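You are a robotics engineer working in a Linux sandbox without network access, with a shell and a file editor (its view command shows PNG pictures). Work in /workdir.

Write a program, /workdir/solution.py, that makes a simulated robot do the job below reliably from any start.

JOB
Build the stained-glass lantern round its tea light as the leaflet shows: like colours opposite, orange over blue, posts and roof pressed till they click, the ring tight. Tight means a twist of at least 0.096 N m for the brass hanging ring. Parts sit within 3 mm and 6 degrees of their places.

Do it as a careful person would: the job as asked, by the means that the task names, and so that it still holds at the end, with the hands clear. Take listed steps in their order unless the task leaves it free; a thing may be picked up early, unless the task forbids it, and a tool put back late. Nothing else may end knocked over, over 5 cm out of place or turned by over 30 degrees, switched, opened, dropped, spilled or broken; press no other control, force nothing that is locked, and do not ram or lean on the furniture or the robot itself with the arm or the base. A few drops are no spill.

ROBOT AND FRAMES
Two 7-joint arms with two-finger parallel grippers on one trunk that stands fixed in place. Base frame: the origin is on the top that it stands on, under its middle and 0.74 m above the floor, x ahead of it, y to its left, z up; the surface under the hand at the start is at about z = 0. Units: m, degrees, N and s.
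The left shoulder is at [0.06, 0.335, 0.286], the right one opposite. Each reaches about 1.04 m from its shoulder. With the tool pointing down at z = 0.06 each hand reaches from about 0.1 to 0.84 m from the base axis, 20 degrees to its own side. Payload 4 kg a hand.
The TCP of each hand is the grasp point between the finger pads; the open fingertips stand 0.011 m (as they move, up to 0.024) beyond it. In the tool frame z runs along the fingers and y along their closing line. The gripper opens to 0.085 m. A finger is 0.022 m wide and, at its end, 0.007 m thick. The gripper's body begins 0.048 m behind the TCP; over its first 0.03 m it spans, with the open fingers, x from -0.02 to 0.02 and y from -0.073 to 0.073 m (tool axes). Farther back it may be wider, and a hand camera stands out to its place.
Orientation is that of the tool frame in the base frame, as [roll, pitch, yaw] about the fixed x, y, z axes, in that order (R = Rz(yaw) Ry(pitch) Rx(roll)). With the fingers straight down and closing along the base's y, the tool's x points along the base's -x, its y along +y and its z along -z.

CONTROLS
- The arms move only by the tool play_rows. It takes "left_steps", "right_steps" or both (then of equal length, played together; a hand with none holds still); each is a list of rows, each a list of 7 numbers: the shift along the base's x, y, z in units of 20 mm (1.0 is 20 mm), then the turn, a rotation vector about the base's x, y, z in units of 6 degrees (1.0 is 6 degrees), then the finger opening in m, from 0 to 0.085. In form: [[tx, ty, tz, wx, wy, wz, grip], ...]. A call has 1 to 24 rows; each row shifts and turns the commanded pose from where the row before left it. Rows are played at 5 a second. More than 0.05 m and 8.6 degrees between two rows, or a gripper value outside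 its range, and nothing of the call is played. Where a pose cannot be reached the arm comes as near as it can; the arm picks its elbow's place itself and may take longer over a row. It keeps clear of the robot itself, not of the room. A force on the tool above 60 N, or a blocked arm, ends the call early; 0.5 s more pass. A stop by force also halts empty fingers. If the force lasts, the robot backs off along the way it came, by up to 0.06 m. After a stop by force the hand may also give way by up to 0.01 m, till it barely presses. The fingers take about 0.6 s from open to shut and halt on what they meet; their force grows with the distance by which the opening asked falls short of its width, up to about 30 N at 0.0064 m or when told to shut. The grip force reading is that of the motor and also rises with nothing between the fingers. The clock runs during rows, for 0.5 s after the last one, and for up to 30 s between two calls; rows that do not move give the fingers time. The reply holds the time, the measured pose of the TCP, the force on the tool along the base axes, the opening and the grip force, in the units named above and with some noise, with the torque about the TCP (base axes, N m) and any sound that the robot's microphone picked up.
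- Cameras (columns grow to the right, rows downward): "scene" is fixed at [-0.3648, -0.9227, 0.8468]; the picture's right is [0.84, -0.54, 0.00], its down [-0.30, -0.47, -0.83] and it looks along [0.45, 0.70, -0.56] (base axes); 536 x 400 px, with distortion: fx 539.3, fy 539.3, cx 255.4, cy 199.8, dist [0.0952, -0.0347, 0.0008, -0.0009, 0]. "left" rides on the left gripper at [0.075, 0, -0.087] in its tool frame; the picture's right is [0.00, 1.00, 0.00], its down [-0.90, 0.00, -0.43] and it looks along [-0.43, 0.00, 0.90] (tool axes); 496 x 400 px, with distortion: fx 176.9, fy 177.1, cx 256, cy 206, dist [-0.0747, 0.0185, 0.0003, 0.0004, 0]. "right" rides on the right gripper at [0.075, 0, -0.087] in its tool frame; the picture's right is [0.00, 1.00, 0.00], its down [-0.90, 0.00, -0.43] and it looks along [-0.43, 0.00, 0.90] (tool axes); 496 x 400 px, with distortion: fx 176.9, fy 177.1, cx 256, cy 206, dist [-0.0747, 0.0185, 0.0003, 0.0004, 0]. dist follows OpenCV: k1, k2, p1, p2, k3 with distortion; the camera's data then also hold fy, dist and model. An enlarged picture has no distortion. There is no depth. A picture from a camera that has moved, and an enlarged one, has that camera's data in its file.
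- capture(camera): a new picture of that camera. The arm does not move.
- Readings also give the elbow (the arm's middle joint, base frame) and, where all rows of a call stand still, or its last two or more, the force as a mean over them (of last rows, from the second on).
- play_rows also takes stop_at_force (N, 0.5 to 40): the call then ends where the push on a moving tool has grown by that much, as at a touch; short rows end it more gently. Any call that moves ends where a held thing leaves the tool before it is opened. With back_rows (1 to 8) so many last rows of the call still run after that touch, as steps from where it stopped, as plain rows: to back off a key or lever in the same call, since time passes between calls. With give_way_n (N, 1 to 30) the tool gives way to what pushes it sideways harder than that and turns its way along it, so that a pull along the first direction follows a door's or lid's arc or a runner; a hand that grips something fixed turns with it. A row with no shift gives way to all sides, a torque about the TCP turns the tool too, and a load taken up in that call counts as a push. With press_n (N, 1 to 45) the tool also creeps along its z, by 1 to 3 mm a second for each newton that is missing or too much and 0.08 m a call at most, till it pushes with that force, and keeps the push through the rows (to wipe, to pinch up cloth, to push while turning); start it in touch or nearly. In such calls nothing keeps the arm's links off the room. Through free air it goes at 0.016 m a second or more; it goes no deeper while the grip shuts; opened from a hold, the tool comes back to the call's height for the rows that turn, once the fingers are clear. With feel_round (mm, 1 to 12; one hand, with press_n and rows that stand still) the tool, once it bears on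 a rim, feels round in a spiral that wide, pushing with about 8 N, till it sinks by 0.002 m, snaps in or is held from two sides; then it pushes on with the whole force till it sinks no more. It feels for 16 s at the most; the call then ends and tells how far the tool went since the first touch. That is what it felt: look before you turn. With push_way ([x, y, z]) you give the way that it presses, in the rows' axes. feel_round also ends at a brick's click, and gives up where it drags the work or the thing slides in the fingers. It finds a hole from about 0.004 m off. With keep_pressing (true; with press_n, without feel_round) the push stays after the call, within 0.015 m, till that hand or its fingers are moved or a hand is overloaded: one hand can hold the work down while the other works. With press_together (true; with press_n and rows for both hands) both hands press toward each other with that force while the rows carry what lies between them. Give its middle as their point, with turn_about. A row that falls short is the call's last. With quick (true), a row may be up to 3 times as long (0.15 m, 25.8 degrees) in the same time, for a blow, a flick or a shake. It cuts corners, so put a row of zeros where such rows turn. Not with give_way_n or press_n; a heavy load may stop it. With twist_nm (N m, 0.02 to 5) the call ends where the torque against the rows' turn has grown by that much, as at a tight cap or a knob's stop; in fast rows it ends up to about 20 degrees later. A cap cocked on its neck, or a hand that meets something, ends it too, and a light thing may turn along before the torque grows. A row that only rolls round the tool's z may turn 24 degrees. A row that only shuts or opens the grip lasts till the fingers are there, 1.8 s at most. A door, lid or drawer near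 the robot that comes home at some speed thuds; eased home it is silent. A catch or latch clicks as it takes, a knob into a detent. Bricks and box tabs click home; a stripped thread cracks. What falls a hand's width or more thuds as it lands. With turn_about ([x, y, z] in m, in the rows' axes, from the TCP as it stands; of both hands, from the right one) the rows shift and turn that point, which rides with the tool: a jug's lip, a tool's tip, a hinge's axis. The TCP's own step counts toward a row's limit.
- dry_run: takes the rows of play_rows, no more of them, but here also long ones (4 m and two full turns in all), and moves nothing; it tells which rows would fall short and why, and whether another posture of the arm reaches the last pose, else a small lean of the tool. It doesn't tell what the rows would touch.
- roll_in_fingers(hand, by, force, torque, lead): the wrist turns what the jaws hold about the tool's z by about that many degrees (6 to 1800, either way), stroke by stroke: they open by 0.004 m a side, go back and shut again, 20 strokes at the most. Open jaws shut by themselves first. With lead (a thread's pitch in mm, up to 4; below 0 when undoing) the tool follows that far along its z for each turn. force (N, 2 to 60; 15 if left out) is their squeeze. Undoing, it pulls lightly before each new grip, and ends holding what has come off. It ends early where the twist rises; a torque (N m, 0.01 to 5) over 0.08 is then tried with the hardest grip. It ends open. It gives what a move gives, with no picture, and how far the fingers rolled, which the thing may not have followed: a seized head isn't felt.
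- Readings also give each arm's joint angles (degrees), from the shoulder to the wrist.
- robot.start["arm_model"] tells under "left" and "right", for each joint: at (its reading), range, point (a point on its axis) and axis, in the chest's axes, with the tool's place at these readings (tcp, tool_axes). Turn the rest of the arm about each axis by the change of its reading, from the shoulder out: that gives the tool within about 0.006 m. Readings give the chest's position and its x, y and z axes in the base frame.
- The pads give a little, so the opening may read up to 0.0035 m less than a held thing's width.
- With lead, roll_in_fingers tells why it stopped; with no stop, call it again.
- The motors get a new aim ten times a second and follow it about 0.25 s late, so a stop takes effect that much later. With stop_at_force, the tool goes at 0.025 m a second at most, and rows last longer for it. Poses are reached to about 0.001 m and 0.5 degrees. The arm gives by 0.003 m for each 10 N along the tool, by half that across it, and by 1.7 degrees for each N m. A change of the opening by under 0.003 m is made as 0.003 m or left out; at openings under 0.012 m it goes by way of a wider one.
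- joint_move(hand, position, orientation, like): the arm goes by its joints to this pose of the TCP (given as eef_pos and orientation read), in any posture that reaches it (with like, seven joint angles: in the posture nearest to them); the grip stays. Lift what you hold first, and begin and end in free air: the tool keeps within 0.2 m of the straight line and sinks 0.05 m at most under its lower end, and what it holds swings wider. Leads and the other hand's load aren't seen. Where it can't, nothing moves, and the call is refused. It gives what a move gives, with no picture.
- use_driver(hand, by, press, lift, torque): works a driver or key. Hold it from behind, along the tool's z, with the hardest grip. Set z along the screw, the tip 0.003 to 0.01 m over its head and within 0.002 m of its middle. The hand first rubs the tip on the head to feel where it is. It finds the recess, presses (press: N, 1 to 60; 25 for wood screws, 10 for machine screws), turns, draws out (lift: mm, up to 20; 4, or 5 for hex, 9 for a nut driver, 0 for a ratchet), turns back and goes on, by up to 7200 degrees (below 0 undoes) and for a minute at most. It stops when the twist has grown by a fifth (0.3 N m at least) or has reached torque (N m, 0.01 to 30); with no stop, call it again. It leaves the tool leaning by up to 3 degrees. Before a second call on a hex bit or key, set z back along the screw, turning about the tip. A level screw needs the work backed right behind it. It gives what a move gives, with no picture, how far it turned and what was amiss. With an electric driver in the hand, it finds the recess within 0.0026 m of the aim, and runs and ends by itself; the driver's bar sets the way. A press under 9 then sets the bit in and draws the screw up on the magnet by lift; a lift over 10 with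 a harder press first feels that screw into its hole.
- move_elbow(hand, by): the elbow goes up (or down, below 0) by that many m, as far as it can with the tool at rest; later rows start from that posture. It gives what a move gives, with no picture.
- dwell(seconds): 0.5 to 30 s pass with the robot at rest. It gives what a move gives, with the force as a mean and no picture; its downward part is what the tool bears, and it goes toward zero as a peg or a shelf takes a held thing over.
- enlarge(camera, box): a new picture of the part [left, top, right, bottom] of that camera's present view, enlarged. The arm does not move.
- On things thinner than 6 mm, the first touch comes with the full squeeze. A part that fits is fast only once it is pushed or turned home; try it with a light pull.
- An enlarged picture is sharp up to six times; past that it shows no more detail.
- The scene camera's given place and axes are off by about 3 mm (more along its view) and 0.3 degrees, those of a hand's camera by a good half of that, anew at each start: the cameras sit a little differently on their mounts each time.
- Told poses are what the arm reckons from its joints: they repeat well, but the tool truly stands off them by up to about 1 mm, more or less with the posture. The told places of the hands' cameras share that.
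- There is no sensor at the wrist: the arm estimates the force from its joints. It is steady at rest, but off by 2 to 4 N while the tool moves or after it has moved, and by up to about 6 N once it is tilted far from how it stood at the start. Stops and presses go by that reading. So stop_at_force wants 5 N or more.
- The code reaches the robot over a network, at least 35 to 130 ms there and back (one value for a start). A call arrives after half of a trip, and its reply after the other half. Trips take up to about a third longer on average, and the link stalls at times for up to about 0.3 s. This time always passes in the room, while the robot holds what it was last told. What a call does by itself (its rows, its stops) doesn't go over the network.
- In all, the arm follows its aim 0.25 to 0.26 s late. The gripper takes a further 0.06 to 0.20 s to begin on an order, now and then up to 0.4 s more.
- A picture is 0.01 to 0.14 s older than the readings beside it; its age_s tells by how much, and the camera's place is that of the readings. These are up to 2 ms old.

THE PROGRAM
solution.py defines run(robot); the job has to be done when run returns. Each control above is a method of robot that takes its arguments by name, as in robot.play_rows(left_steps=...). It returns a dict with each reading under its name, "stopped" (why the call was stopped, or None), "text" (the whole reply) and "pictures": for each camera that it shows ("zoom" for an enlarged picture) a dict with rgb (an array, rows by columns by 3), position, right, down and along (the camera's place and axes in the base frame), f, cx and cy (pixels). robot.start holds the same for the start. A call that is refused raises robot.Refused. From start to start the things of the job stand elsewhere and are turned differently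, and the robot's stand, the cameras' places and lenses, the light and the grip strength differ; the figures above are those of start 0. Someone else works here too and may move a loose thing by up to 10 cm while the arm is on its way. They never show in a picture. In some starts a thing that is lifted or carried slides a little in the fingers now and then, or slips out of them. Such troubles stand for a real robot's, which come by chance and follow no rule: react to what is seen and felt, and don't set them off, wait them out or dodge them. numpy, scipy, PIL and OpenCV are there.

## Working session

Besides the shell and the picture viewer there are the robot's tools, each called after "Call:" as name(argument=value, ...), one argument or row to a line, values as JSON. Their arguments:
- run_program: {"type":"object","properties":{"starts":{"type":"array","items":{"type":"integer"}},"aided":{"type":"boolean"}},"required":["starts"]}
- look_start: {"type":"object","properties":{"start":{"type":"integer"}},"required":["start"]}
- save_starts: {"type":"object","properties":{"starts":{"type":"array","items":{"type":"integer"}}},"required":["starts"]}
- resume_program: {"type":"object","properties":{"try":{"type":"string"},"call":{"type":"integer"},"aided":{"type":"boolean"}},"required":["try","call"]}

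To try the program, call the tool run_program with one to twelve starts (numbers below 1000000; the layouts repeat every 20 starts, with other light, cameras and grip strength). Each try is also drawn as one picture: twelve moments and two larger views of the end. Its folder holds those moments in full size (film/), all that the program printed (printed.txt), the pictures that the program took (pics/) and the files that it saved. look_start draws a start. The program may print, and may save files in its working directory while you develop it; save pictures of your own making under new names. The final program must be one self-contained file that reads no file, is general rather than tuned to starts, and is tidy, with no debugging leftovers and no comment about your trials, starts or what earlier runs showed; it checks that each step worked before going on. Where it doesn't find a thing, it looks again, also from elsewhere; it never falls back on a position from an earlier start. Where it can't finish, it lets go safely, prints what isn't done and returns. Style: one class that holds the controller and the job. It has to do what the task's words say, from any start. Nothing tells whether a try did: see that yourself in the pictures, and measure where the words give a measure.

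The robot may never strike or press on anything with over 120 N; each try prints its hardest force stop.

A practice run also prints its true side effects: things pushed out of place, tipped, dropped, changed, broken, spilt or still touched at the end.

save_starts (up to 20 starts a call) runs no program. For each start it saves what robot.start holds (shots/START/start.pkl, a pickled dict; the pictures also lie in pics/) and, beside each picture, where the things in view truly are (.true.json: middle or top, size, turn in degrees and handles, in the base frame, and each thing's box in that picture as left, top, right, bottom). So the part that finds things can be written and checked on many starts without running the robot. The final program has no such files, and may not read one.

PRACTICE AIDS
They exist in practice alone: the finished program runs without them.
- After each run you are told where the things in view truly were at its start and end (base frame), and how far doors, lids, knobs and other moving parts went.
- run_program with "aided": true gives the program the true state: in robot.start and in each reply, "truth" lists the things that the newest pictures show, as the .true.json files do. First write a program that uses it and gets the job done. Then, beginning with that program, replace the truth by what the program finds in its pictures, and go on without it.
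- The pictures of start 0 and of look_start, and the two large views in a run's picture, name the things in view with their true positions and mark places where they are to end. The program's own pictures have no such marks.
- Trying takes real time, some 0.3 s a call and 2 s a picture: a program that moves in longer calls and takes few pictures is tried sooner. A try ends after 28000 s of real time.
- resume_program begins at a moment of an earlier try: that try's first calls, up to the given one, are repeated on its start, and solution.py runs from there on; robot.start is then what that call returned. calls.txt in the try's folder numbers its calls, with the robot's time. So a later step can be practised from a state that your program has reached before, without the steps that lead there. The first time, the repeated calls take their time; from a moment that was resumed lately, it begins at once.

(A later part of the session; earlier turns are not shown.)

```bash
cd /workdir; sed -n 830,1230p src/main.py
```

```text
    def pane_unmoved(self):
        """Whether both ends of the held pane are seen where they were when it was gripped.

        The camera sees the pane edge-on, so it can tell that it has slid but not how it now lies."""
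        ends, before = pane_ends(self.part.top), compose(self.tool(), self.ends)
        view = self.close_up(self.part.edges, self.load(), 9)
        clarity = support(view, *drawn(view, ends, before)[:2]).reshape(2, -1).mean(1).min()
        return clarity > 0.07 and np.linalg.norm(settle(view, ends, before, END_SPANS)[0][0] - before[0]) < 0.6

    def check_slide(self):
        """Whether it is known how the part sits in the fingers; allows for a slide or swivel that can be measured."""
        part, load = self.part, self.load()
        if part in PANES:
            return self.pane_unmoved()
        view = self.close_up(part.edges, load, 12)
        seen, clarity = fit(view, part.edges, load, {ACROSS: 1.5})
        swivel = {YAW: 20} if part in (ROOF, RING) else {}
        slid, slid_clarity = fit(view, part.edges, raised(load, -11), {ACROSS: 1.5, HEIGHT: 11, **swivel})
        shift, twist = difference(load, slid)
        if (shift[2] < -1.2 or abs(twist[2]) > 1.5) and slid_clarity > clarity + 0.06:
            seen, clarity = slid, slid_clarity
            if part is BAR:
                seen, clarity = settle(view, part.edges, slid, {ALONG: 2, ACROSS: 1.5, HEIGHT: 4, TILT: 8})
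        if clarity > CLEAR:
            self.hold = compose(inverse(seen), self.tool())
        return clarity > max(CLEAR, 0.6 * self.clarity)

    def sight(self, x, y, yaw, rise):
        """With the camera straight over the part's place, measures the lantern there; False if it isn't seen."""
        part = self.part
        mark, spans = POST_TOPS, {ALONG: 4, ACROSS: 4, YAW: 1.5}
        if part is TEA_LIGHT:
            mark = BASE_EDGES
        elif part is POST:
            mark, spans = SOCKET + (x, y, 0), {ALONG: 4, ACROSS: 4}
        elif part is ROOF:
            mark = NEAR_POST_TOPS
        elif part is RING:
            mark, spans = ROOF_EDGES + (0, 0, ROOF_SEAT), {ALONG: 4, ACROSS: 4}
        middle = compose(self.lantern, upright(x, y, 0))[0] if part is POST else self.lantern[0]
        hover = compose(compose(self.lantern, upright(x, y, part.entry + HOVER + rise, yaw)), self.hold)
        self.travel(at_height(self.camera_at(middle, hover[1]), hover[0][2]))
        seen = not self.lost() and self.measure(mark, self.lantern, spans)
        self.lantern = seen or self.lantern
        return bool(seen)

    def in_place(self, part, goal):
        """Whether a picture shows the part at its goal; looks again from higher up if not."""
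        for rise in (0, 30, 60):
            if rise:
                self.move(raised(self.aim[self.hand], 30))
            seen = self.measure(part.edges, goal, {ACROSS: 5} if part.period == 180 else {ALONG: 5, ACROSS: 5})
            if seen and distance(seen, goal) < 3:
                return True
        return False

    # ------------------------------------------------------------ handling

    def close_on(self, part, pose):
        """Comes down on the part under the hand and shuts the fingers; False if something is in the way."""
        self.move(compose(pose, grip_on(part, headroom(part))))
        if not self.move(compose(pose, grip_on(part, 3)), step=5, stop_at_force=10):
            return False
        self.move(compose(pose, grip_on(part)))
        self.set_grip(0)
        return self.holding()

    def take_up(self, part, pose):
        """Notes how the gripped part sits and draws it out of its rack; False if it didn't come along."""
        offset, axes = compose(inverse(pose), self.tool())
        self.part = part
        self.hold = offset * [1, 0, 1], pointing_down(0, np.degrees(np.arcsin(-axes[0, 2])))
        if not self.lost():
            self.check_hold()
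        lift = max(27, (part.entry - part.seat + 5) * (distance(pose, self.lantern) < 70))
        return self.move(raised(self.aim[self.hand], lift), step=5) and not self.lost()

    def pick(self, part, pose):
        if self.close_on(part, pose) and self.take_up(part, pose):
            return True
        self.let_go(part)
        return False

    def let_go(self, part):
        self.part = None
        self.set_grip(part.opening)
        self.move(raised(self.aim[self.hand], headroom(part) - 3), step=8)

    def regrip(self):
        """Stands the held pane on a clear spot, where it rights itself between the opened fingers, and takes it anew."""
        part, spot = self.part, upright(*self.clear_spot())
        self.travel(compose(raised(spot, 25), self.hold))
        self.sink(self.board - 1, step=2, stop_at_force=7)
        if not self.lost():
            self.part = None
            self.set_grip(part.opening)
            self.move(*2 * [compose(spot, grip_on(part))], step=5)
            self.set_grip(0)
            self.take_up(part, spot)

    def lay_down(self):
        """Lowers whatever is in the hand onto a clear spot and lets go; a pane on its edge is tipped over."""
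        self.part = None
        on_edge = self.gap() < 3.6
        spot = self.clear_spot(), pointing_down(0 if on_edge else 90 * SIDES[self.hand], 0)
        self.travel(at_height(spot, self.ceiling + 100))
        self.move(raised(spot, 125))
        self.move(raised(spot, finger_reach(self.gap())), step=4, trim=0, stop_at_force=7)
        self.set_grip(min(self.gap() + 14, 85))
        aside = np.array([0, 35 * on_edge * np.sign(spot[0][1] - self.lantern[0][1]), 12])
        self.move((self.aim[self.hand][0] + aside, spot[1]), at_height(spot, self.ceiling), step=10)

    def has_room(self, grasp):
        """Whether the hand's body stays off the bench and the lantern on its way to this grasp."""
        tools = [backed((grasp.middle, grasp.axes), by) for by in (8, 50, 100)]
        hull = (joined(*(place + HAND_HULL @ axes.T for place, axes in tools)) - self.lantern[0]) @ self.lantern[1]
        return (hull[:, 2] > np.where(abs(hull[:, :2]).max(1) < 56, POST_TOP + 8, 5)).all()

    def grab(self, grasp):
        """Feels its way down round a fallen part and lifts it; None if it was blocked, False if it missed."""
        self.use(grasp.hand)
        opening = self.grip[self.hand] = min(grasp.width + 13, 85)
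        deepest = backed((grasp.middle, grasp.axes), finger_reach(opening) - 7)
        above = backed(deepest, max(30, (grasp.middle[2] - self.ceiling) / grasp.axes[2, 2]))
        if not self.fly(above):
            self.park()
            return None
        if self.move(backed(deepest, 18), step=5, trim=0, stop_at_force=8):
            self.move(deepest, step=2, trim=0, stop_at_force=8)
        held = None
        if np.linalg.norm(self.aim[self.hand][0] - deepest[0]) < 12 + 11 * abs(grasp.axes[2, 0]):
            self.set_grip(max(grasp.width - 8, 0))
            held = (abs(self.gap() - grasp.width) < max(2, min(grasp.width / 2, 5))
                    and self.move(backed(self.aim[self.hand], 25), step=4, trim=0, stop_at_force=14))
            self.set_grip(0 if held else opening)
        self.move(above, at_height(above, self.ceiling + 80), step=20)
        return held and self.holding()

    def hand_over(self, part):
        """Holds the part by its ends up to the other hand, which takes it as it would from its rack."""
        giver, side = self.hand, SIDES[self.hand]
        taker, = set(SIDES) - {giver}
        offered = HANDOVER, spin('x', 45 * side)
        sideways = side_height(part) * UP, pointing_down(90 * side, 90)
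        self.travel(compose(offered, backed(sideways, finger_reach(self.gap()) - 4)))
        if not self.holding():
            return False
        self.hand = taker
        pose = self.inspect(part, offered)
        taken = pose and self.close_on(part, pose)
        if not taken:
            self.set_grip(part.opening)
            self.move(compose(pose or offered, grip_on(part, headroom(part) + 10)))
            self.use(giver)
            self.lay_down()
            return False
        self.hand = giver
        self.set_grip(min(self.gap() + 14, 85))
        self.move(backed(self.aim[giver], 70), step=15)
        self.use(taker)
        if not self.take_up(part, pose):
            self.lay_down()
            return False
        if part in PANES:
            self.regrip()
        return True

    def retrieve(self, part, failed):
        """Takes up a part that has fallen over; True if that leaves it upright in a hand.

        One that can't be taken by its ends where it lies is only moved to a clear spot."""
        pose = self.find_fallen(part)
        if not pose:
            return False
        if part in RACKED and abs(pose[1][2, 0]) < 0.09 and (part is BAR or abs(pose[1][2, 2]) > 0.99):
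            foot = self.board + part.rest * (pose[0][2] - part.top / 2 > self.board + 5)
            standing = self.inspect(part, upright(*pose[0][:2], foot, heading(pose)))
            if standing and self.pick(part, standing):
                return True
        tries = 4
        for grasp in sorted(grasps(part, pose), key=lambda grasp: grasp.cost):
            if not self.has_room(grasp) or any(alike(grasp, other) for other in failed):
                continue
            held = self.grab(grasp)
            if held and grasp.proper:
                return self.hand_over(part)
            if held:
                self.lay_down()
                break
            failed.append(grasp)
            tries -= 1
            if held is not None or not tries:
                break
        return False

    def fetch(self, part):
        """Gets such a part upright into a hand; looks again from elsewhere as long as that fails."""
        failed = []
        for viewpoint in [None] + 2 * VIEWPOINTS:
            if viewpoint:
                self.survey(*viewpoint)
            pose = self.find(part)
            if pose and self.pick(part, pose):
                return
            if part.body and viewpoint and self.retrieve(part, failed):
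                return
        raise RuntimeError(f'no {part.name} could be found and picked up')

    def carry(self, *poses, **options):
        """Takes the held part through the poses."""
        return self.move(*(compose(pose, self.hold) for pose in poses), **options)

    def line_up(self, entry):
        """Comes down to just over the entry in small steps, making up what the foot misses sideways."""
        self.carry(raised(entry, 7), step=10)
        bias = np.zeros(3)
        for count, rise in enumerate((4.5, 2.8, 1.5, 2.5, 1.5, 2.5, 1.5)):
            miss = (self.load()[0] - entry[0]) * [1, 1, 0]
            if count in (3, 5) and np.linalg.norm(miss) < 0.3:
                break
            bias -= 0.6 * miss * (count > 0)
            self.carry(raised((entry[0] + bias, entry[1]), rise), trim=0)

    def sink(self, z, **options):
        """Lowers the held part's foot straight down towards this height; gives how far it stays above it."""
        foot = compose(self.aim[self.hand], inverse(self.hold))[0][2]
        self.move(raised(self.aim[self.hand], z - foot), trim=0, **options)
        return self.load()[0][2] - z

    def insert(self, goal, wary):
        """Feeds the held part into its place and down to its seat; False if it won't go."""
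        part = self.part
        entry = raised(goal, part.entry - part.seat)
        for nudge in NUDGES:
            self.carry(raised(entry, HOVER))
            if self.lost() or not self.check_slide() and wary:
                return False
            self.line_up(compose(entry, upright(*nudge, 0)))
            if self.sink(entry[0][2] - 3, step=1) < 1.5 or part is RING:
                break
        else:
            return False
        if part is ROOF:
            return self.clicks >= self.catches
        start = self.aim[self.hand]
        pushed = part in (POST, RING)
        for nudge in NUDGES:
            if any(nudge):
                self.move(at_height((start[0] + goal[1] @ (*nudge, 0), start[1]), self.tool()[0][2] + 2), trim=0)
            if self.sink(goal[0][2] - 2 * pushed, step=4, stop_at_force=8) < 2.5 + pushed or part is RING:
                return True
        return False

    def secure(self, goal):
        """Makes the seated part fast in the way that it takes; False if it didn't catch.

        The roof is let go before it is pressed, so that it centres itself and doesn't lever a post out."""
        part, clicks = self.part, self.clicks
        if part is RING:
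            return self.start_thread(goal)
        if part is POST:
            self.press(32)
        elif part is ROOF:
            self.let_go(part)
            self.prod(raised(goal, part.top), 40)
        else:
            return True
        self.catches += self.clicks > clicks
        return self.clicks > clicks

    def reseat_posts(self, near):
        """Presses posts that have popped out of their catches home again, as long as the roof is off."""
        tops = [compose(self.lantern, upright(x, y, POST_TOP)) for x, y in CORNERS[:self.catches]]
        for top in sorted(tops, key=lambda top: distance(top, near)):
            if self.clicks < self.catches <= len(CORNERS):
                self.prod(top, 26)

    def start_thread(self, goal):
        """Gives the ring half a turn under a light push; True if a light pull then finds it fast."""
        foot = at_height(goal, self.load()[0][2] - 1.2)
        self.carry(foot, screwed(foot, 90), screwed(foot, 180), trim=0)
        height = self.tool()[0][2]
        self.move(at_height(self.aim[self.hand], height + 2.5), trim=0)
        fast = self.tool()[0][2] - height < 1.0
        self.ease_off()
        return fast

    def loop_lead(self, guess, span):
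        """By how much the ring's loop is turned anticlockwise from the hand."""
        load = self.load()
        seen = self.measure(LOOP_EDGES, turned(load, guess), {ALONG: 3, ACROSS: 2.5, YAW: span})
        return wrap(heading(seen) - heading(load), 180) if seen else None

    def tighten(self, goal):
        """Screws the ring down till the pads, at their hardest grip, slip round on its nut.

        That takes over twice the twist asked for. The loop must not be jammed against the pads,
        so they grip some way back, and a picture after each step shows whether it has followed."""
        foot = screwed(goal, 180)
        self.part, self.hold = None, grip_on(RING)
        yaw, lead, stalls = -180, 0, 0
        for _ in range(70):
            if lead is None or lead > 12 - RING_LEAD or yaw - RING_STEP < -200:
                self.set_grip(RING.opening)
                lead = self.loop_lead(0, 60) if lead is None else lead
                if lead is None:
                    return False
                back = wrap(yaw + lead + RING_LEAD + 65, 180) - 65 - yaw
                self.carry(foot, turned(foot, back / 2), turned(foot, back), turn=22)
                self.set_grip(0)
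                foot, yaw, lead = turned(foot, back), yaw + back, -RING_LEAD
            self.carry(foot, screwed(foot, RING_STEP), turn=16, trim=0)
            foot, yaw = screwed(foot, RING_STEP), yaw - RING_STEP
            before, lead = lead, self.loop_lead(lead + RING_STEP / 2, 35)
            stalls = stalls + 1 if lead is not None and lead - before > RING_STEP * 2 / 3 else 0
            if stalls == 2:
                return True
        return False

    def place(self, x, y, across):
        """Takes the held part to its place and makes it fast there; gives that place, or None if it failed."""
        part = self.part
        yaw = 90 * SIDES[self.hand] * across + 90 * (part is RING)
        for attempt in range(7 if part in PANES else 3):
            seen = self.sight(x, y, yaw, 15 * (attempt % 3))
            goal = compose(self.lantern, upright(x, y, part.seat, yaw))
            if seen and self.insert(goal, wary=attempt < 5) and self.secure(goal) and not self.lost():
                return goal
            if self.holding():
                self.sink(goal[0][2] + part.entry - part.seat + HOVER, step=5)
            if not self.holding() or part is ROOF and self.clicks < self.catches:
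                break
            if part in PANES:
                self.regrip()
            else:
                self.check_slide()
                self.check_hold()
        if self.holding():
            self.lay_down()
            self.reseat_posts(goal)
            return None
        if distance(self.tool(), goal) < 40:
            self.spots.setdefault(part.name, []).insert(0, goal)
        self.let_go(part)
        return None

    def mount_part(self, part, x, y, across):
        for _ in range(4):
            self.fetch(part)
            goal = self.place(x, y, across)
            if goal:
                break
        else:
            raise RuntimeError(f'the {part.name} would not go into its place')
        fast = part is not RING or self.tighten(goal)
        self.let_go(part)
        if not fast:
            raise RuntimeError('the ring was not seen to get tight')
        self.ceiling = max(self.ceiling, goal[0][2] + part.top + 25)
        if part is not RING and not self.in_place(part, goal):
            raise RuntimeError(f'the {part.name} is not to be seen in its place')
        self.reseat_posts(goal)
        if self.clicks < self.catches:
            raise RuntimeError('a catch has come open')

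    def build(self):
        for viewpoint in VIEWPOINTS:
            self.survey(*viewpoint)
            base = self.find(BASE)
            if base:
                break
        else:
            raise RuntimeError('the base was not to be seen')
        for _ in self.both_hands():
            base = self.feel_base(base)
        self.lantern = upright(*base[0], wrap(heading(base), 90))
        self.board = base[0][2] - BASE_HEIGHT
        self.ceiling = base[0][2] + POST_TOP + 25
        self.spots = {part.name: self.likely_spots(part) for part in RACKED}
        for step in STEPS:
            self.mount_part(*step)
            self.done += 1

    def withdraw(self):
        for _ in self.both_hands():
            if self.holding():
                self.lay_down()
        self.use(None)

    def run(self):
        for stage in (self.build, self.withdraw):
            try:
                stage()
            except (RuntimeError, self.robot.Refused) as trouble:
                print(f'Stopped: {trouble}.')
        missing = ', '.join(step[0].name for step in STEPS[self.done:])
        print(f'Not done: {missing}.' if missing else 'The lantern is built.')


def run(robot):
    LanternBuilder(robot).run()
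```

```bash
cd /workdir; cat dev/debug.py; cat dev/mk.sh; cat dev/dig.sh; ls runs | tail -30
```

```text
# ======== development layer
import pickle as _pickle, traceback as _tb
np.set_printoptions(precision=2, suppress=True, linewidth=200)
_fit = fit
_LAST = {}
def fit(view, edges, pose, spans):
    found, q = _fit(view, edges, pose, spans)
    if view is _LAST.get('view'):
        self = _LAST['dev']
        self.rec.update(edges=edges, guess=pose, spans=spans, found=found, q=q)
        self.rec.setdefault('fits', []).append((edges, pose, spans, found, q))
        _pickle.dump(self.rec, open(self.name + '.pkl', 'wb'))
        _log(f'  M {self.name} q={q:.2f} at {found[0]} yaw {heading(found):.1f} change {_rel(pose, found)}')
    return found, q
_match = match
def match(views, body, seeds, chance):
    P, q = _match(views, body, seeds, chance)
    self = _LAST['dev']; ims = []
    for v in views:
        im = np.ascontiguousarray(v['rgb'][:, :, ::-1])
        for a, b in project(v, P[0] + body[0] @ P[1].T):
            cv2.line(im, tuple((a * 16).astype(int)), tuple(((a + b) * 8).astype(int)), (255, 255, 0), 1, cv2.LINE_AA, 4)
        ims.append(im[:390, :480])
    cv2.imwrite(f'match{self.n:03d}.png', np.hstack(ims))
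    T = min(self.reading.get('truth') or [{'centre': [0, 0, 0]}], key=lambda t: np.linalg.norm(1000 * np.array(t['centre']) - P[0]))
    _log(f'  R match{self.n:03d} q {q:.2f} at {P[0]} tilt {np.degrees(np.arccos(P[1][2, 2])):.0f} yaw {heading(P):.0f} | truth {T.get("name")} {T["centre"]} yaw {T.get("yaw")} tilt {T.get("tilt")}')
    return P, q
def _rel(a, b):
    d = compose(inverse(a), b); return np.r_[d[0], np.degrees(Rotation.from_matrix(d[1]).as_rotvec())]
_LOG = open('log.txt', 'w')
def _log(*a): print(*a, file=_LOG, flush=True)
class Dev(LanternBuilder):
    n = 0; calls = 0; where = ()
    def call(self, control, **a):
        r = super().call(control, **a); self.calls += 1
        h = self.hand; L = self.reading
        if control == 'enlarge': self.raw = r['pictures']['zoom']
        else:
            rows = a.get(h + '_steps', [])
            foot = ''
            if self.part: foot = f'foot {self.load()[0]} rot {np.degrees(Rotation.from_matrix(self.load()[1]).as_rotvec())}'
            _log(f'    #{self.calls} t{L["t"]} {"/".join(self.where[1:])} {h[0]} n{len(rows)} tcp {self.tool()[0]} {foot} F{L[h + "_wrist_force"]} Tz {L[h + "_torque"][2]} op {1000 * L[h + "_opening"]:.1f} J {np.round(L[h + "_joint angles"]).astype(int)} Ez {1000 * L[h + "_elbow"][2]:.0f}')
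        if r.get('heard') or (r.get('stopped') and 'as much as was asked' not in r['stopped']):
            _log(f'  !! #{self.calls} t{L["t"]} step {self.done} {"/".join(self.where)} heard={r.get("heard")} clicks={self.clicks} stopped={r.get("stopped")}')
        return r
    def picture(self, box):
        v = super().picture(box); self.n += 1
        self.name = f'p{self.n:03d}_{self.done:02d}_{self.where[-1] if self.where else ""}'
        cv2.imwrite(self.name + '.png', self.raw['rgb'][:, :, ::-1])
        self.rec = {'pic': {k: x for k, x in self.raw.items() if k != 'rgb'}, 'camera': v['camera'], 'tool': self.tool(), 'hand': self.hand,
                    'hold': self.hold if self.part else None, 'part': STEPS[min(self.done, 18)][0].name, 'truth': self.reading.get('truth'), 'lantern': self.lantern}
        self.rec['wood'] = self.wood[self.hand]; v['rgb'] = self.raw['rgb']
        _pickle.dump(self.rec, open(self.name + '.pkl', 'wb'))
        return v
    def close_up(self, *a):
        v = super().close_up(*a); _LAST['view'] = v; _LAST['dev'] = self
        return v
def _wrap(name):
    f = getattr(LanternBuilder, name)
    def g(self, *a, **k):
        self.where += (name,)
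        if name == 'mount_part':
            _log(f'== step {self.done} {a[0].name} {a[1:]} call {self.calls} t {self.reading["t"]}')
            _pickle.dump({k: v for k, v in vars(self).items() if k in ('aim', 'grip', 'mount', 'hand', 'lantern', 'board', 'ceiling', 'clicks', 'catches', 'done', 'calls', 'n', 'wood')}, open(f'state{self.done:02d}.pkl', 'wb'))
        try:
            h0 = self.hold
            r = f(self, *a, **k)
            if name == 'check_slide' and abs(h0[0][2] - self.hold[0][2]) > 0.5: _log(f'  !! #{self.calls} step {self.done} slide {self.hold[0][2] - h0[0][2]:.1f}')
            if name == 'check_slide' and abs(heading(h0) - heading(self.hold)) % 360 > 1 and abs(heading(h0) - heading(self.hold)) < 359: _log(f'  !! #{self.calls} step {self.done} swivel {wrap(heading(self.hold) - heading(h0), 360):.1f}')
            if r is False or (r is None and name == 'inspect'): _log(f'  !! #{self.calls} step {self.done} {name} -> {r}')
            if name in ('prod', 'loop_lead'): _log(f'  R {name} {r}')
            if name == 'clear_spot': _log(f'  R clear_spot {r}')
            if name == 'grab': _log(f'  R grab -> {r}: cost {a[0].cost:.1f} {a[0].hand} at {a[0].middle} z {a[0].axes[:, 2]} y {a[0].axes[:, 1]} x {a[0].axes[:, 0]} w {a[0].width:.0f} proper {a[0].proper}')
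            if name in ('hand_over', 'retrieve', 'fetch', 'lay_down', 'regrip'): _log(f'  R {name} -> {r} #{self.calls} t {self.reading["t"]}')
            if name == 'sink': _log(f'  S sink left {r:.1f}')
            return r
        finally:
            self.where = self.where[:-1]
    setattr(Dev, name, g)
for _n in [n for n in vars(LanternBuilder) if callable(getattr(LanternBuilder, n)) and n not in
           ('__init__', 'call', 'tool', 'load', 'lost', 'wound_up', 'fly', 'close_up', 'shift_camera', 'both_hands', 'rows_to', 'move', 'picture', 'measure', 'camera_at', 'carry', 'run', 'build', 'likely_spots', 'gap', 'lantern_hull', 'blobs', 'use_nearer', 'has_room', 'holding')]:
    _wrap(_n)
def run(robot):
    d = Dev(robot)
    try:
        d.run()
    except Exception:
        print(_tb.format_exc())
    print('t', d.reading['t'], 'calls', d.calls, 'pictures', d.n, 'clicks', d.clicks)
#!/bin/bash
cd /workdir; if [ "$1" = final ]; then cp src/main.py solution.py; else cat src/main.py dev/debug.py $@ > solution.py; fi; python3 -m pyflakes solution.py 2>/dev/null | grep -v redefinition; python3 -c "import ast;ast.parse(open('/workdir/solution.py').read())"
#!/bin/bash
for d in "$@"; do echo; echo "######## $d"; grep -E '^==|!!|  S |R prod' $d/log.txt | grep -v "heard=.*snap.* stopped=None" | cut -c1-220 | awk '/^==/{printf "\n%s %s%s t%s:",$3,$4,$5,$NF; next} /  S /{printf " %s",$NF; next} {printf "\n   %s",$0}'; echo; cat $d/printed.txt; done
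019_start0
019_start1
019_start3
019_start4
020_start0
020_start1
020_start3
020_start4
021_start10
021_start11
021_start12
021_start13
021_start2
021_start7
021_start8
021_start9
022_start8
023_start8
024_start10
024_start11
024_start14
024_start15
024_start16
024_start17
024_start18
024_start19
024_start22
024_start27
024_start28
024_start9
```

```bash
cd /workdir; for s in 9 10 11 14 15 17 19 27 28; do echo "### $s"; grep -E '!!|R (regrip|lay_down|hand_over|retrieve)' runs/024_start$s/log.txt | grep -v "heard=.*snap.* stopped=None" | cut -c1-170; tail -2 runs/024_start$s/printed.txt; done
```

```text
### 9
  !! #221 step 6 insert -> False
  R regrip -> None #229 t 322.2
  !! #233 step 6 insert -> False
  R regrip -> None #241 t 341.9
  !! #327 step 9 slide 1.3
  !! #431 t604.4 step 13 mount_part/place/sight/travel heard=None clicks=4 stopped=stopped in row 3 (right hand): the held thing left the tool; the commanded pose is now 
  !! #431 step 13 sight -> False
  R retrieve -> True #488 t 683.5
  !! #492 step 14 insert -> False
  R regrip -> None #500 t 703.5
The lantern is built.
t 1075.2 calls 789 pictures 189 clicks 5
### 10
  !! #137 step 3 slide 2.3
  !! #223 step 6 insert -> False
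  R regrip -> None #231 t 324.6
  !! #235 step 6 insert -> False
  R regrip -> None #243 t 343.3
  !! #295 step 8 insert -> False
  R regrip -> None #303 t 430.7
  !! #358 step 10 slide 2.0
  !! #573 step 18 swivel 11.5
The lantern is built.
t 998.6 calls 729 pictures 178 clicks 5
### 11
  !! #226 step 6 insert -> False
  R regrip -> None #234 t 309.1
The lantern is built.
t 922.2 calls 712 pictures 172 clicks 5
### 14
The lantern is built.
t 892.8 calls 710 pictures 169 clicks 5
### 15
  !! #248 step 7 insert -> False
  R regrip -> None #256 t 354.9
  !! #271 t374.2 step 7 mount_part/place/insert/sink heard=pop clicks=3 stopped=None
  !! #507 step 17 slide 4.2
  !! #507 step 17 swivel -1.2
The lantern is built.
t 952.6 calls 700 pictures 172 clicks 5
### 17
The lantern is built.
t 924.6 calls 686 pictures 170 clicks 5
### 19
  !! #137 step 3 slide 2.5
The lantern is built.
t 889.8 calls 713 pictures 170 clicks 5
### 27
  !! #109 step 2 slide 1.6
  !! #156 t197.9 step 3 mount_part/place/secure/press/ease_off heard=pop clicks=2 stopped=None
  !! #156 step 3 secure -> False
  !! #314 t395.6 step 8 mount_part/place/insert/sink heard=pop clicks=3 stopped=None
  !! #323 step 8 insert -> False
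  R regrip -> None #332 t 421.4
  !! #357 t451.0 step 8 mount_part/reseat_posts/prod/press/ease_off heard=pop clicks=2 stopped=None
  !! #518 t656.8 step 14 mount_part/place/insert/sink heard=pop clicks=3 stopped=None
  !! #519 t659.3 step 14 mount_part/place/insert/sink heard=pop clicks=2 stopped=None
  !! #578 step 16 insert -> False
  R regrip -> None #586 t 741.6
The lantern is built.
t 1008.3 calls 805 pictures 179 clicks 5
### 28
  !! #226 step 6 insert -> False
  R regrip -> None #234 t 323.3
  !! #266 step 7 insert -> False
  R regrip -> None #274 t 380.7
  !! #436 step 13 insert -> False
  R regrip -> None #444 t 618.1
  !! #471 step 14 insert -> False
  R regrip -> None #479 t 671.3
  !! #512 step 15 insert -> False
  R regrip -> None #520 t 732.2
The lantern is built.
t 1053.5 calls 765 pictures 185 clicks 5
```

```bash
cd /workdir; grep -E '^==|!!|  M |  S ' runs/024_start22/log.txt | awk '/== step 3 /{f=1} f' | head -50 | cut -c1-200
```

```text
== step 3 post (-42, 42, False) call 122 t 164.9
  M p029_03_inspect q=0.61 at [ 273.03 -425.25   17.1 ] yaw 0.0 change [-2.34 -7.68  0.    0.    0.    0.09]
  M p030_03_inspect q=0.64 at [ 272.98 -425.01   17.1 ] yaw -0.0 change [-0.05  0.24  0.    0.    0.   -0.05]
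  M p031_03_check_hold q=0.60 at [ 272.97 -425.85   17.1 ] yaw -0.0 change [-0.02 -0.14  0.    0.    0.    0.  ]
  M p032_03_sight q=0.74 at [229.71 -49.76  29.1 ] yaw -0.1 change [-0.08 -0.19  0.    0.    0.    0.  ]
  M p033_03_check_slide q=0.13 at [190.05  -7.08  47.39] yaw 0.2 change [-0.    1.02 -0.    0.    0.    0.  ]
  M p033_03_check_slide q=0.14 at [190.06  -8.07  35.21] yaw 0.2 change [ 0.    0.02 -1.18  0.    0.    0.  ]
  !! #136 step 3 insert -> False
  S sink left 0.3
  M p034_03_check_slide q=0.15 at [188.5   -7.18  51.41] yaw 0.2 change [-0.    1.02  0.    0.    0.    0.  ]
  M p034_03_check_slide q=0.13 at [188.5   -8.28  39.06] yaw 0.2 change [-0.   -0.08 -1.34  0.    0.    0.  ]
  M p035_03_check_hold q=0.15 at [188.64  -7.17  51.41] yaw 0.2 change [ 0.14  1.03 -0.    0.    0.    0.  ]
  !! #140 t190.6 step 3 mount_part/place/sight/travel heard=pop clicks=1 stopped=None
  M p036_03_sight q=0.15 at [230.89 -45.31  29.1 ] yaw -0.1 change [1.17 4.45 0.   0.   0.   0.  ]
  !! #141 step 3 sight -> False
  S sink left 1.7
  M p037_03_check_slide q=0.09 at [230.6   -5.49  52.8 ] yaw -0.3 change [ 0.    0.73 -0.    0.    0.    0.  ]
  M p037_03_check_slide q=0.09 at [230.58  -4.52  47.15] yaw -0.3 change [0.   1.73 5.35 0.   0.   0.  ]
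  M p038_03_check_hold q=0.14 at [232.23  -5.44  52.8 ] yaw -0.3 change [ 1.63  0.78 -0.    0.    0.    0.  ]
  M p039_03_sight q=0.14 at [228.27 -48.73  29.1 ] yaw -0.1 change [-1.44  1.03  0.    0.    0.    0.  ]
  !! #146 step 3 sight -> False
  S sink left 1.2
  M p040_03_check_slide q=0.07 at [233.58  -6.02  52.28] yaw -0.3 change [-0.    0.76  0.    0.    0.    0.  ]
  M p040_03_check_slide q=0.09 at [233.62  -5.08  37.85] yaw -0.3 change [ 0.    1.7  -3.43  0.    0.    0.  ]
  M p041_03_check_hold q=0.11 at [235.23  -6.04  52.3 ] yaw -0.3 change [1.65 0.75 0.   0.   0.   0.  ]
  M p042_03_inspect q=0.63 at [ 216.83 -425.01   17.1 ] yaw 0.2 change [-6.42 -6.92  0.    0.    0.    0.28]
  M p043_03_inspect q=0.60 at [ 216.71 -424.87   17.1 ] yaw 0.1 change [-0.12  0.15  0.    0.    0.   -0.1 ]
  M p044_03_check_hold q=0.64 at [ 217.06 -425.41   17.1 ] yaw 0.5 change [0.35 0.01 0.   0.   0.   0.  ]
  M p045_03_sight q=0.53 at [231.11 -45.69  29.1 ] yaw -0.1 change [1.39 4.07 0.   0.   0.   0.  ]
  M p046_03_check_slide q=0.67 at [188.8   -3.84  51.7 ] yaw -0.3 change [ 0.   -0.01  0.    0.    0.    0.  ]
  M p046_03_check_slide q=0.69 at [188.82  -3.84  51.62] yaw -0.3 change [-0.   -0.02 10.92  0.    0.    0.  ]
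  S sink left 3.3
  M p047_03_check_slide q=0.58 at [190.81  -3.82  51.39] yaw 0.2 change [ 0.    0.02 -0.    0.    0.    0.  ]
  M p047_03_check_slide q=0.62 at [190.73  -3.83  51.78] yaw 0.2 change [ 0.    0.03 11.39  0.    0.    0.  ]
  S sink left 3.2
  M p048_03_check_slide q=0.57 at [188.64  -3.46  50.91] yaw -0.3 change [-0. -0.  0.  0.  0.  0.]
  M p048_03_check_slide q=0.61 at [188.68  -3.46  51.07] yaw -0.3 change [ 0.    0.03 11.16  0.    0.    0.  ]
  S sink left 10.1
  M p049_03_check_slide q=0.39 at [189.82  -3.27  51.2 ] yaw -0.2 change [ 0.   -0.04  0.    0.    0.    0.  ]
  M p049_03_check_slide q=0.37 at [189.82  -3.32  42.19] yaw -0.2 change [-0.  -0.1  2.   0.   0.   0. ]
  S sink left 9.8
  M p050_03_check_slide q=0.34 at [189.22  -3.48  50.6 ] yaw -0.2 change [ 0.    0.09 -0.    0.    0.    0.  ]
  M p050_03_check_slide q=0.34 at [189.23  -3.69  34.4 ] yaw -0.2 change [ 0.   -0.11 -5.2   0.    0.    0.  ]
  !! #228 step 3 insert -> False
  S sink left 0.1
  M p051_03_check_slide q=0.36 at [189.02  -3.39  51.2 ] yaw -0.2 change [-0.   -0.01  0.    0.    0.    0.  ]
  M p051_03_check_slide q=0.33 at [189.03  -3.51  35.  ] yaw -0.2 change [-0.   -0.12 -5.2   0.    0.    0.  ]
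  M p052_03_check_hold q=0.55 at [191.02  -3.32  51.2 ] yaw -0.2 change [1.99 0.07 0.   0.   0.   0.  ]
  M p053_03_sight q=0.51 at [231.06 -46.01  29.1 ] yaw -0.1 change [-0.04 -0.32  0.    0.    0.    0.  ]
  M p054_03_check_slide q=0.56 at [189.09  -4.24  50.9 ] yaw 0.2 change [ 0.   -0.03  0.    0.    0.    0.  ]
```

```bash
cd /workdir; awk '/== step 3 /{f=1} f' runs/024_start22/log.txt | grep -E '^    #' | head -22 | cut -c1-190; cat dev/v.py; python3 dev/v.py runs/024_start22 31 32 33 34 35 36
```

```text
    #123 t168.4 fetch/find/inspect/travel r n14 tcp [ 278.3 -417.8  181.6]  F[-0.3, -0.6, 0.5] Tz -0.06 op 32.0 J [-69  40 -82 119  35  79 149] Ez 613
    #125 t173.3 fetch/find/inspect r n5 tcp [ 275.1 -425.2  167.3]  F[0.0, -0.6, 1.1] Tz 0.07 op 32.0 J [-70  41 -80 120  37  77 149] Ez 606
    #127 t174.3 fetch/pick/close_on r n1 tcp [ 275.1 -425.2  167.3]  F[0.1, -0.6, 1.2] Tz 0.07 op 32.0 J [-70  41 -80 120  37  77 149] Ez 606
    #128 t177.2 fetch/pick/close_on r n11 tcp [ 275.2 -424.9  112.6]  F[-0.4, -1.1, 0.0] Tz -0.01 op 32.0 J [-64  46 -73 125  44  70 143] Ez 581
    #129 t178.0 fetch/pick/close_on r n1 tcp [ 275.3 -425.5  110. ]  F[-0.2, -1.1, 0.6] Tz 0.01 op 32.0 J [-64  47 -73 125  45  69 143] Ez 579
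    #130 t179.0 fetch/pick/close_on/set_grip r n1 tcp [ 275.4 -425.4  110. ]  F[-0.2, -0.9, 1.0] Tz 0.0 op 16.0 J [-64  47 -73 125  45  69 143] Ez 579
    #132 t180.9 fetch/pick/take_up r n6 tcp [ 275.8 -425.5  137. ] foot [ 273.36 -426.1    44.1 ] rot [-0.29  0.   -0.11] F[-0.6, -0.2, 0.0] Tz -0.03 op 16.0 J [-67  44 -76 123  41  73 146] 
    #133 t185.5 place/sight/travel r n20 tcp [232.8  -6.6 147.6] foot [230.04  -6.75  54.71] rot [-0.   0.2  0.2] F[-0.9, -2.6, 11.8] Tz -0.04 op 16.0 J [ 13  42 -59 105  21  60 101] Ez 602
    #135 t186.6 place/insert r n2 tcp [192.   -8.1 140.3] foot [190.05  -8.09  47.39] rot [ 0.1  -0.3   0.17] F[1.4, -0.2, 2.9] Tz 0.0 op 16.0 J [ 16  40 -60 111  21  55  97] Ez 612
    #137 t187.5 place/sink r n1 tcp [191.1  -8.2 144.3] foot [188.5  -8.2  51.4] rot [0.09 0.1  0.17] F[1.6, -1.5, -1.0] Tz -0.2 op 16.0 J [ 15  40 -60 110  20  56  97] Ez 613
    #140 t190.6 place/sight/travel r n11 tcp [231.4  -7.4 159.8] foot [228.32  -7.07  66.92] rot [ 0.29  0.4  -0.29] F[-1.6, -0.4, 3.9] Tz 0.01 op 16.0 J [ 12  41 -61 104  21  62 101] Ez 606
    #142 t192.1 place/sink r n4 tcp [232.7  -6.7 145.7] foot [230.59  -6.21  52.79] rot [ 0.38 -0.2  -0.32] F[-1.4, -1.3, 7.9] Tz 0.07 op 16.0 J [ 12  42 -60 106  22  60 100] Ez 602
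    #145 t193.4 place/sight/travel r n2 tcp [233.1  -6.9 172.8] foot [230.18  -7.03  79.91] rot [ 0.   0.3 -0.3] F[-2.8, 0.0, 0.4] Tz -0.04 op 16.0 J [ 11  40 -62 103  20  64 101] Ez 611
    #147 t195.3 place/sink r n6 tcp [235.2  -6.8 145.2] foot [233.58  -6.78  52.28] rot [ 0.09 -0.5  -0.33] F[-0.8, -0.5, 4.9] Tz 0.12 op 16.0 J [ 13  42 -59 105  22  60 100] Ez 601
    #150 t200.0 place/lay_down/travel r n19 tcp [327.   99.9 258.8]  F[-0.6, -2.6, 0.0] Tz 0.01 op 16.0 J [ 40  33 -32  76  17  76  18] Ez 641
    #151 t201.2 place/lay_down r n3 tcp [326.8  99.6 139.7]  F[-0.6, -1.0, -0.6] Tz 0.01 op 16.0 J [ 41  40 -29  88  21  59  14] Ez 612
    #152 t205.1 place/lay_down r n24 tcp [326.7 100.3  84.3]  F[0.6, -0.6, 0.2] Tz -0.13 op 16.0 J [ 42  44 -27  91  24  51  12] Ez 590
    #153 t206.3 place/lay_down/set_grip r n1 tcp [326.7 100.3  84.3]  F[0.7, -0.7, 0.6] Tz -0.12 op 30.4 J [ 42  44 -27  91  24  51  12] Ez 590
    #154 t208.7 place/lay_down r n9 tcp [327.1  99.7 159.3]  F[0.7, -0.7, 0.5] Tz -0.03 op 30.4 J [ 41  38 -29  86  20  61  15] Ez 619
    #155 t212.8 place/reseat_posts/prod/travel r n17 tcp [271.1  -8.8 165.2]  F[-0.2, -0.4, 0.2] Tz 0.04 op 0.0 J [ 18  32 -57 109  32  57  91] Ez 645
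    #156 t214.8 place/reseat_posts/prod r n6 tcp [272.   -6.7 159.4]  F[-0.1, -1.3, 3.0] Tz 0.05 op 0.0 J [ 18  33 -56 109  33  56  90] Ez 643
    #157 t215.6 place/reseat_posts/prod/press r n1 tcp [271.8  -6.8 159.3]  F[0.4, -1.1, 4.6] Tz 0.06 op 0.0 J [ 18  32 -56 110  33  56  90] Ez 644
import sys; sys.path.insert(0,'/workdir/dev')
from t import *
run=sys.argv[1]; ims=[]
for n in sys.argv[2:]:
    g=glob.glob(f'{run}/p{int(n):03d}_*.png')[0]; im=cv2.imread(g); im=(255*(im/255.)**0.8).astype(np.uint8)
    v=V(g[:-4])
    if 'found' in v:
        for a,b in project(v,v['found'][0]+v['edges']@v['found'][1].T):
            m=(a+b)/2; cv2.line(im,tuple((a*16).astype(int)),tuple((m*16).astype(int)),(255,255,0),1,cv2.LINE_AA,4)
    cv2.putText(im,g.split('/')[-1][:-4],(2,14),0,0.5,(0,0,0),3); cv2.putText(im,g.split('/')[-1][:-4],(2,14),0,0.5,(255,255,255),1)
    ims.append(im)
tile(ims,3)
```

View /tmp/a.png

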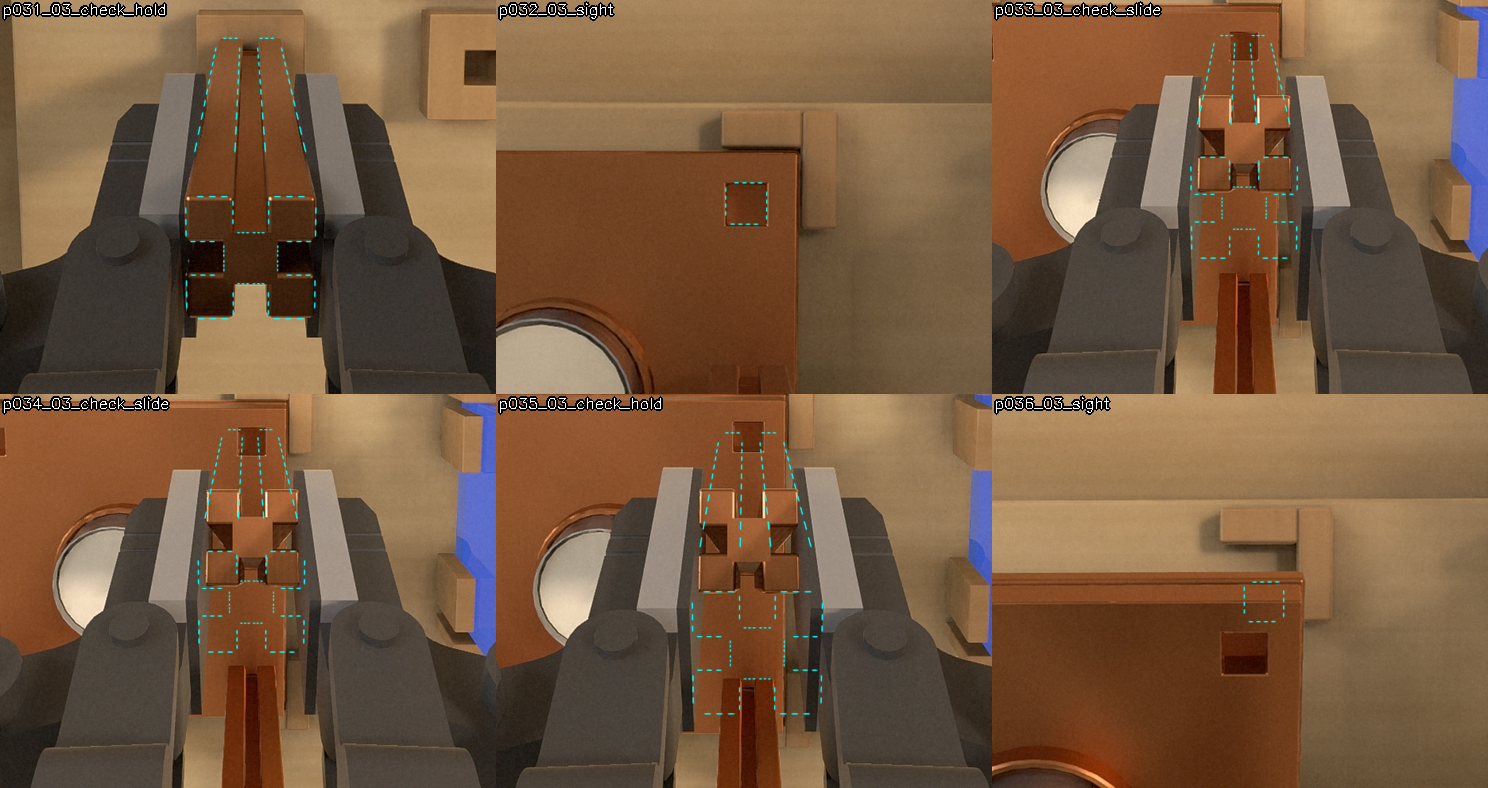

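```bash
cd /workdir; ls runs | wc -l; for d in runs/*; do if [ -f $d/log.txt ] && grep -q '== step' $d/log.txt; then n=$(grep -c '== step' $d/log.txt); e=$(grep -E 'held thing left|thud|slide [0-9-]|pick -> False' $d/log.txt | sed -E 's/.*step ([0-9]+) /s\1 /; s/heard=//; s/clicks.*left the tool.*/LEFT/; s/mount_part\///' | cut -c1-60 | tr '\n' ';' | cut -c1-330); echo "$(basename $d) n=$n $e"; fi; done | tail -45
```

```text
61
013_start2 n=4 
013_start3 n=17 
013_start4 n=12 
013_start5 n=17 
017_start2 n=5 s2 place/sight/travel None LEFT;
017_start4 n=19 
017_start6 n=9 
017_start7 n=15 s3 slide 1.6;s14 place/insert/line_up None LEFT;
021_start10 n=19 s4 slide 3.0;s14 slide -2.6;s18 withdraw/let_go/set_grip thud clicks=5 stopped=None;
021_start11 n=19 s1 slide 1.6;s2 slide 1.5;s4 slide 1.5;s5 slide 3.8;s6 slide 3.7;s6 slide 1.4;s16 slide -1.5;
021_start12 n=19 s14 slide -1.9;
021_start13 n=19 s10 slide -2.2;
021_start2 n=19 s1 slide 1.7;s2 slide 2.5;s13 slide 4.2;s14 slide 27.1;s15 slide -1.3;
021_start7 n=19 s11 slide 1.4;s13 slide 5.8;
021_start8 n=18 s14 slide -2.3;
021_start9 n=19 s2 slide 13.1;s6 slide 13.1;s12 slide 2.3;s16 slide 10.9;
024_start10 n=19 s3 slide 2.3;s10 slide 2.0;
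024_start11 n=19 
024_start14 n=19 
024_start15 n=19 s17 slide 4.2;
024_start16 n=19 s6 place/sight/travel None LEFT;s10 slide 2.3;s18 fetch/pick/take_up None LEFT;s18 pick -> False;s18 pick -> False;s18 pick -> False;s18 pick -> False;s18 pick -> False;s18 pick -> False;s18 pick -> False;s18 pick -> False;
024_start17 n=19 
024_start18 n=5 s2 place/sight/travel None LEFT;s4 fetch/retrieve/grab None LEFT;s4 slide 2.1;
024_start19 n=19 s3 slide 2.5;
024_start22 n=4 s3 fetch/retrieve/lay_down/set_grip thud clicks=2 stopped=No;s3 slide 19.0;
024_start27 n=19 s2 slide 1.6;
024_start28 n=19 
024_start9 n=19 s9 slide 1.3;s13 place/sight/travel None LEFT;
```

```bash
cd /workdir; cat dev/e13.py; cat /tmp/plan.py; cat dev/t.py; cat dev/e14.py | cut -c1-200
```

```text
_masked = masked
TW = []
def masked(view, colour, hidden):
    m = _masked(view, colour, hidden)
    for pts in TW: cv2.fillConvexPoly(m, cv2.convexHull(project(view, pts).astype(np.int32)), 0)
    return m
NAMES = {'glazing bar': 'grey glazing bar', 'post': 'grooved lantern post', 'blue pane': 'tall blue pane', 'green pane': 'tall green pane', 'red pane': 'short red pane', 'orange pane': 'short orange pane'}
def prepare(d):
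    d.survey(*VIEWPOINTS[0]); base = d.find(BASE)
    for _ in d.both_hands(): base = d.feel_base(base)
    d.lantern = upright(*base[0], wrap(heading(base), 90)); d.board = base[0][2] - BASE_HEIGHT; d.ceiling = base[0][2] + POST_TOP + 25
    d.spots = {part.name: d.likely_spots(part) for part in RACKED}
def drop(d, part, origin, rng):
    level = d.ceiling + d.hold[0][2]
    d.use_nearer(origin) if False else None
    start = at_height(compose(upright(*origin[0]), d.hold), level)
    if abs(start[0][1]) > 150 and start[0][1] * SIDES[d.hand] < 0: start = np.array([start[0][0], -150 * SIDES[d.hand], start[0][2]]), start[1]
    d.travel(start)
    goal = at_height(compose(compose(d.lantern, upright(0, 0, 129, 90 * SIDES[d.hand] * rng.integers(2) * (part is not POST))), d.hold), level)
    goal = goal[0] + GOALSHIFT.get(part.name, 0), goal[1]
    rows = d.rows_to(goal, 40, 8)
    k = int(rng.integers(1, max(2, int(len(rows) * 0.6))))
    rows = rows
    rows = [list(r) for r in rows[:k + 3]]
    for r in rows[k:]: r[6] = (part.held + 6) / 1000
    d.part = None; d.grip[d.hand] = part.held + 6
    r = d.call('play_rows', **{d.hand + '_steps': rows}); d.aim[d.hand] = d.tool()
    _log('== drop', part.name, 'row', k, 'heard', r.get('heard'), 't', d.reading['t'])
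def run(robot):
    d = Dev(robot)
    seed = int(abs(robot.start['left_eef_pos'][0]) * 1e5) % 1000
    rng = np.random.default_rng(seed + SALT)
    try:
        prepare(d)
        print('seed', seed)
        for part in PLAN.get(seed, [BLUE]):
            TW.clear(); d.spots = {}
            if part is not PLAN.get(seed, [BLUE])[0]: d.survey(*VIEWPOINTS[0])
            twins = d.likely_spots(part); pose = d.find(part)
            for twin in [t for t in twins if distance(t, pose) > 20]:
                half = np.abs(part.body[0]).max((0, 1)) + 2
                TW.append(twin[0] + (np.array(list(product((-1, 1), repeat=3))) * half + (0, 0, half[2] - 2)) @ twin[1].T)
            assert d.pick(part, pose)
            d.spots[part.name] = []
            for i in range(REPEAT):
                drop(d, part, pose, rng)
                d.spots[part.name] = []
                t0 = d.reading['t']
                d.fetch(part)
                d.travel(at_height(compose(upright(330, 60 * SIDES[d.hand], 0), d.hold), d.ceiling + d.hold[0][2]))
                ok = d.check_slide()
                T = min(d.reading['truth'], key=lambda t: np.linalg.norm(1000 * np.array(t['centre']) - d.load()[0] - part.top / 2 * UP))
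                print(part.name, 'fetched in', round(d.reading['t'] - t0), 'slide ok', ok, 'load', d.load()[0], round(heading(d.load()), 1), 'truth', T['centre'], T['yaw'], T['tilt'], T['foot_top_z'])
            d.lay_down()
    except Exception:
        print(_tb.format_exc()[-600:])
    print('t', d.reading['t'], 'calls', d.calls, 'pictures', d.n, 'clicks', d.clicks)
SALT = 0; REPEAT = 2
PLAN = {830: [POST], 310: [GREEN], 450: [BAR], 290: [ORANGE]}
GOALSHIFT = {'green pane': np.array([60, 170, 0]), 'glazing bar': np.array([150, 150, 0]), 'orange pane': np.array([150, 150, 0])}
import sys, pickle, glob; sys.path.insert(0,'/workdir/src')
from main import *
np.set_printoptions(precision=2,suppress=True,linewidth=220)
def V(path):
    d=pickle.load(open(path+'.pkl','rb')); p=d['pic']
    cam=d.get('camera') or (1000*np.array(p['position']),np.array([p[k] for k in ('right','down','along')]).T)
    if 'rgb' not in p: p['rgb']=cv2.imread(path+'.png')[:,:,::-1].copy()
    v=develop(p,cam); v['tint']=v['tint']-d.get('wood',0); v['rgb']=p['rgb']; v.update({k:x for k,x in d.items() if k not in('pic','camera')}); return v
def tool(v,h): return 1000*np.array(v['read'][h+'_eef_pos']), spin('xyz',v['read'][h+'_orientation'])
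def draw(v, items, s=3, pad=14, size=None, txt=''):
    E=[project(v,p[0]+e@p[1].T) for e,p in items]
    A=np.concatenate(E).reshape(-1,2); lo=np.clip(A.min(0)-pad,0,[480,380]).astype(int); hi=np.clip(A.max(0)+pad,lo+10,[495,393]).astype(int)
    im=v['rgb'][lo[1]:hi[1],lo[0]:hi[0],::-1]
    if size: s=min(size[0]/im.shape[1],size[1]/im.shape[0])
    im=cv2.resize((255*(im/255.)**0.75).astype(np.uint8),None,fx=s,fy=s,interpolation=cv2.INTER_CUBIC)
    for k,e in enumerate(E):
        for a,b in (e-lo+0.5)*s-0.5:
            m=(a+b)/2; a=m+(a-m)*.5; b=m+(b-m)*.5
            cv2.line(im,tuple((a*16).astype(int)),tuple((b*16).astype(int)),[(255,255,0),(255,0,255),(0,255,255)][k%3],1,cv2.LINE_AA,4)
    if size:
        o=np.zeros((size[1],size[0],3),np.uint8); o[:im.shape[0],:im.shape[1]]=im[:size[1],:size[0]]; im=o
    cv2.putText(im,txt,(2,12),0,0.4,(0,0,0),3); cv2.putText(im,txt,(2,12),0,0.4,(255,255,255),1)
    return im
def tile(ims,cols,out='/tmp/a.png'):
    H=max(i.shape[0] for i in ims);W=max(i.shape[1] for i in ims); R=-(-len(ims)//cols)
    s=np.zeros((H*R,W*cols,3),np.uint8)
    for k,i in enumerate(ims): s[k//cols*H:k//cols*H+i.shape[0],k%cols*W:k%cols*W+i.shape[1]]=i
    cv2.imwrite(out,s)
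def rel(a,b):
    d=compose(inverse(a),b); return np.r_[d[0],np.degrees(Rotation.from_matrix(d[1]).as_rotvec())]
def misses(view, edges, pose, width=2.0):
    steps=np.arange(-4.5,4.6,0.25)
    middles, normals, half = drawn(view, edges, pose)
    grid = middles[:, None] + steps[:, None] * normals[:, None]
    profile = sum(cv2.remap(view['planes'], (grid + t * half[:, None]).astype(np.float32), None, cv2.INTER_CUBIC, borderMode=cv2.BORDER_REPLICATE) for t in (-0.7, 0, 0.7))
    slope = np.linalg.norm(profile[:, 2:] - profile[:, :-2], axis=2)
    peak=(slope*np.exp(-(steps[1:-1]/width)**2/4)).argmax(1); m=steps[1:-1][peak]
    return m, normals, support(view,middles+m[:,None]*normals,normals)


def run(robot):
    S = _pickle.load(open('/workdir/runs/021_start8/state17.pkl', 'rb'))
    d = Dev.__new__(Dev); d.robot = robot; d.reading = dict(robot.start); d.__dict__.update(S)
    d.hand = 'right'; d.part = None; d.grip = {'left': 30, 'right': 0}; d.aim = {h: d.tool(h) for h in SIDES}
    d.clicks = 4; d.catches = 5; d.ceiling = 215
    def show(tag):
        print(tag, 'clicks', d.clicks, 'tcp', d.tool()[0], 'F', d.reading['right_wrist_force'], d.reading.get('heard'))
    show('start')
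    for i in range(11):
        d.move(raised(d.aim['right'], -1.3), trim=0); show('press')
        if d.clicks == 5 or d.reading['right_wrist_force'][2] > 40: break
    d.ease_off(); d.let_go(ROOF); show('free')
    for x, y in CORNERS:
        if d.clicks == 5: break
        h = d.prod(compose(d.lantern, upright(x * 50 / 42, y * 50 / 42, ROOF_SEAT + 10)), 30); show(f'prod {x} {y} {h:.1f}')
```

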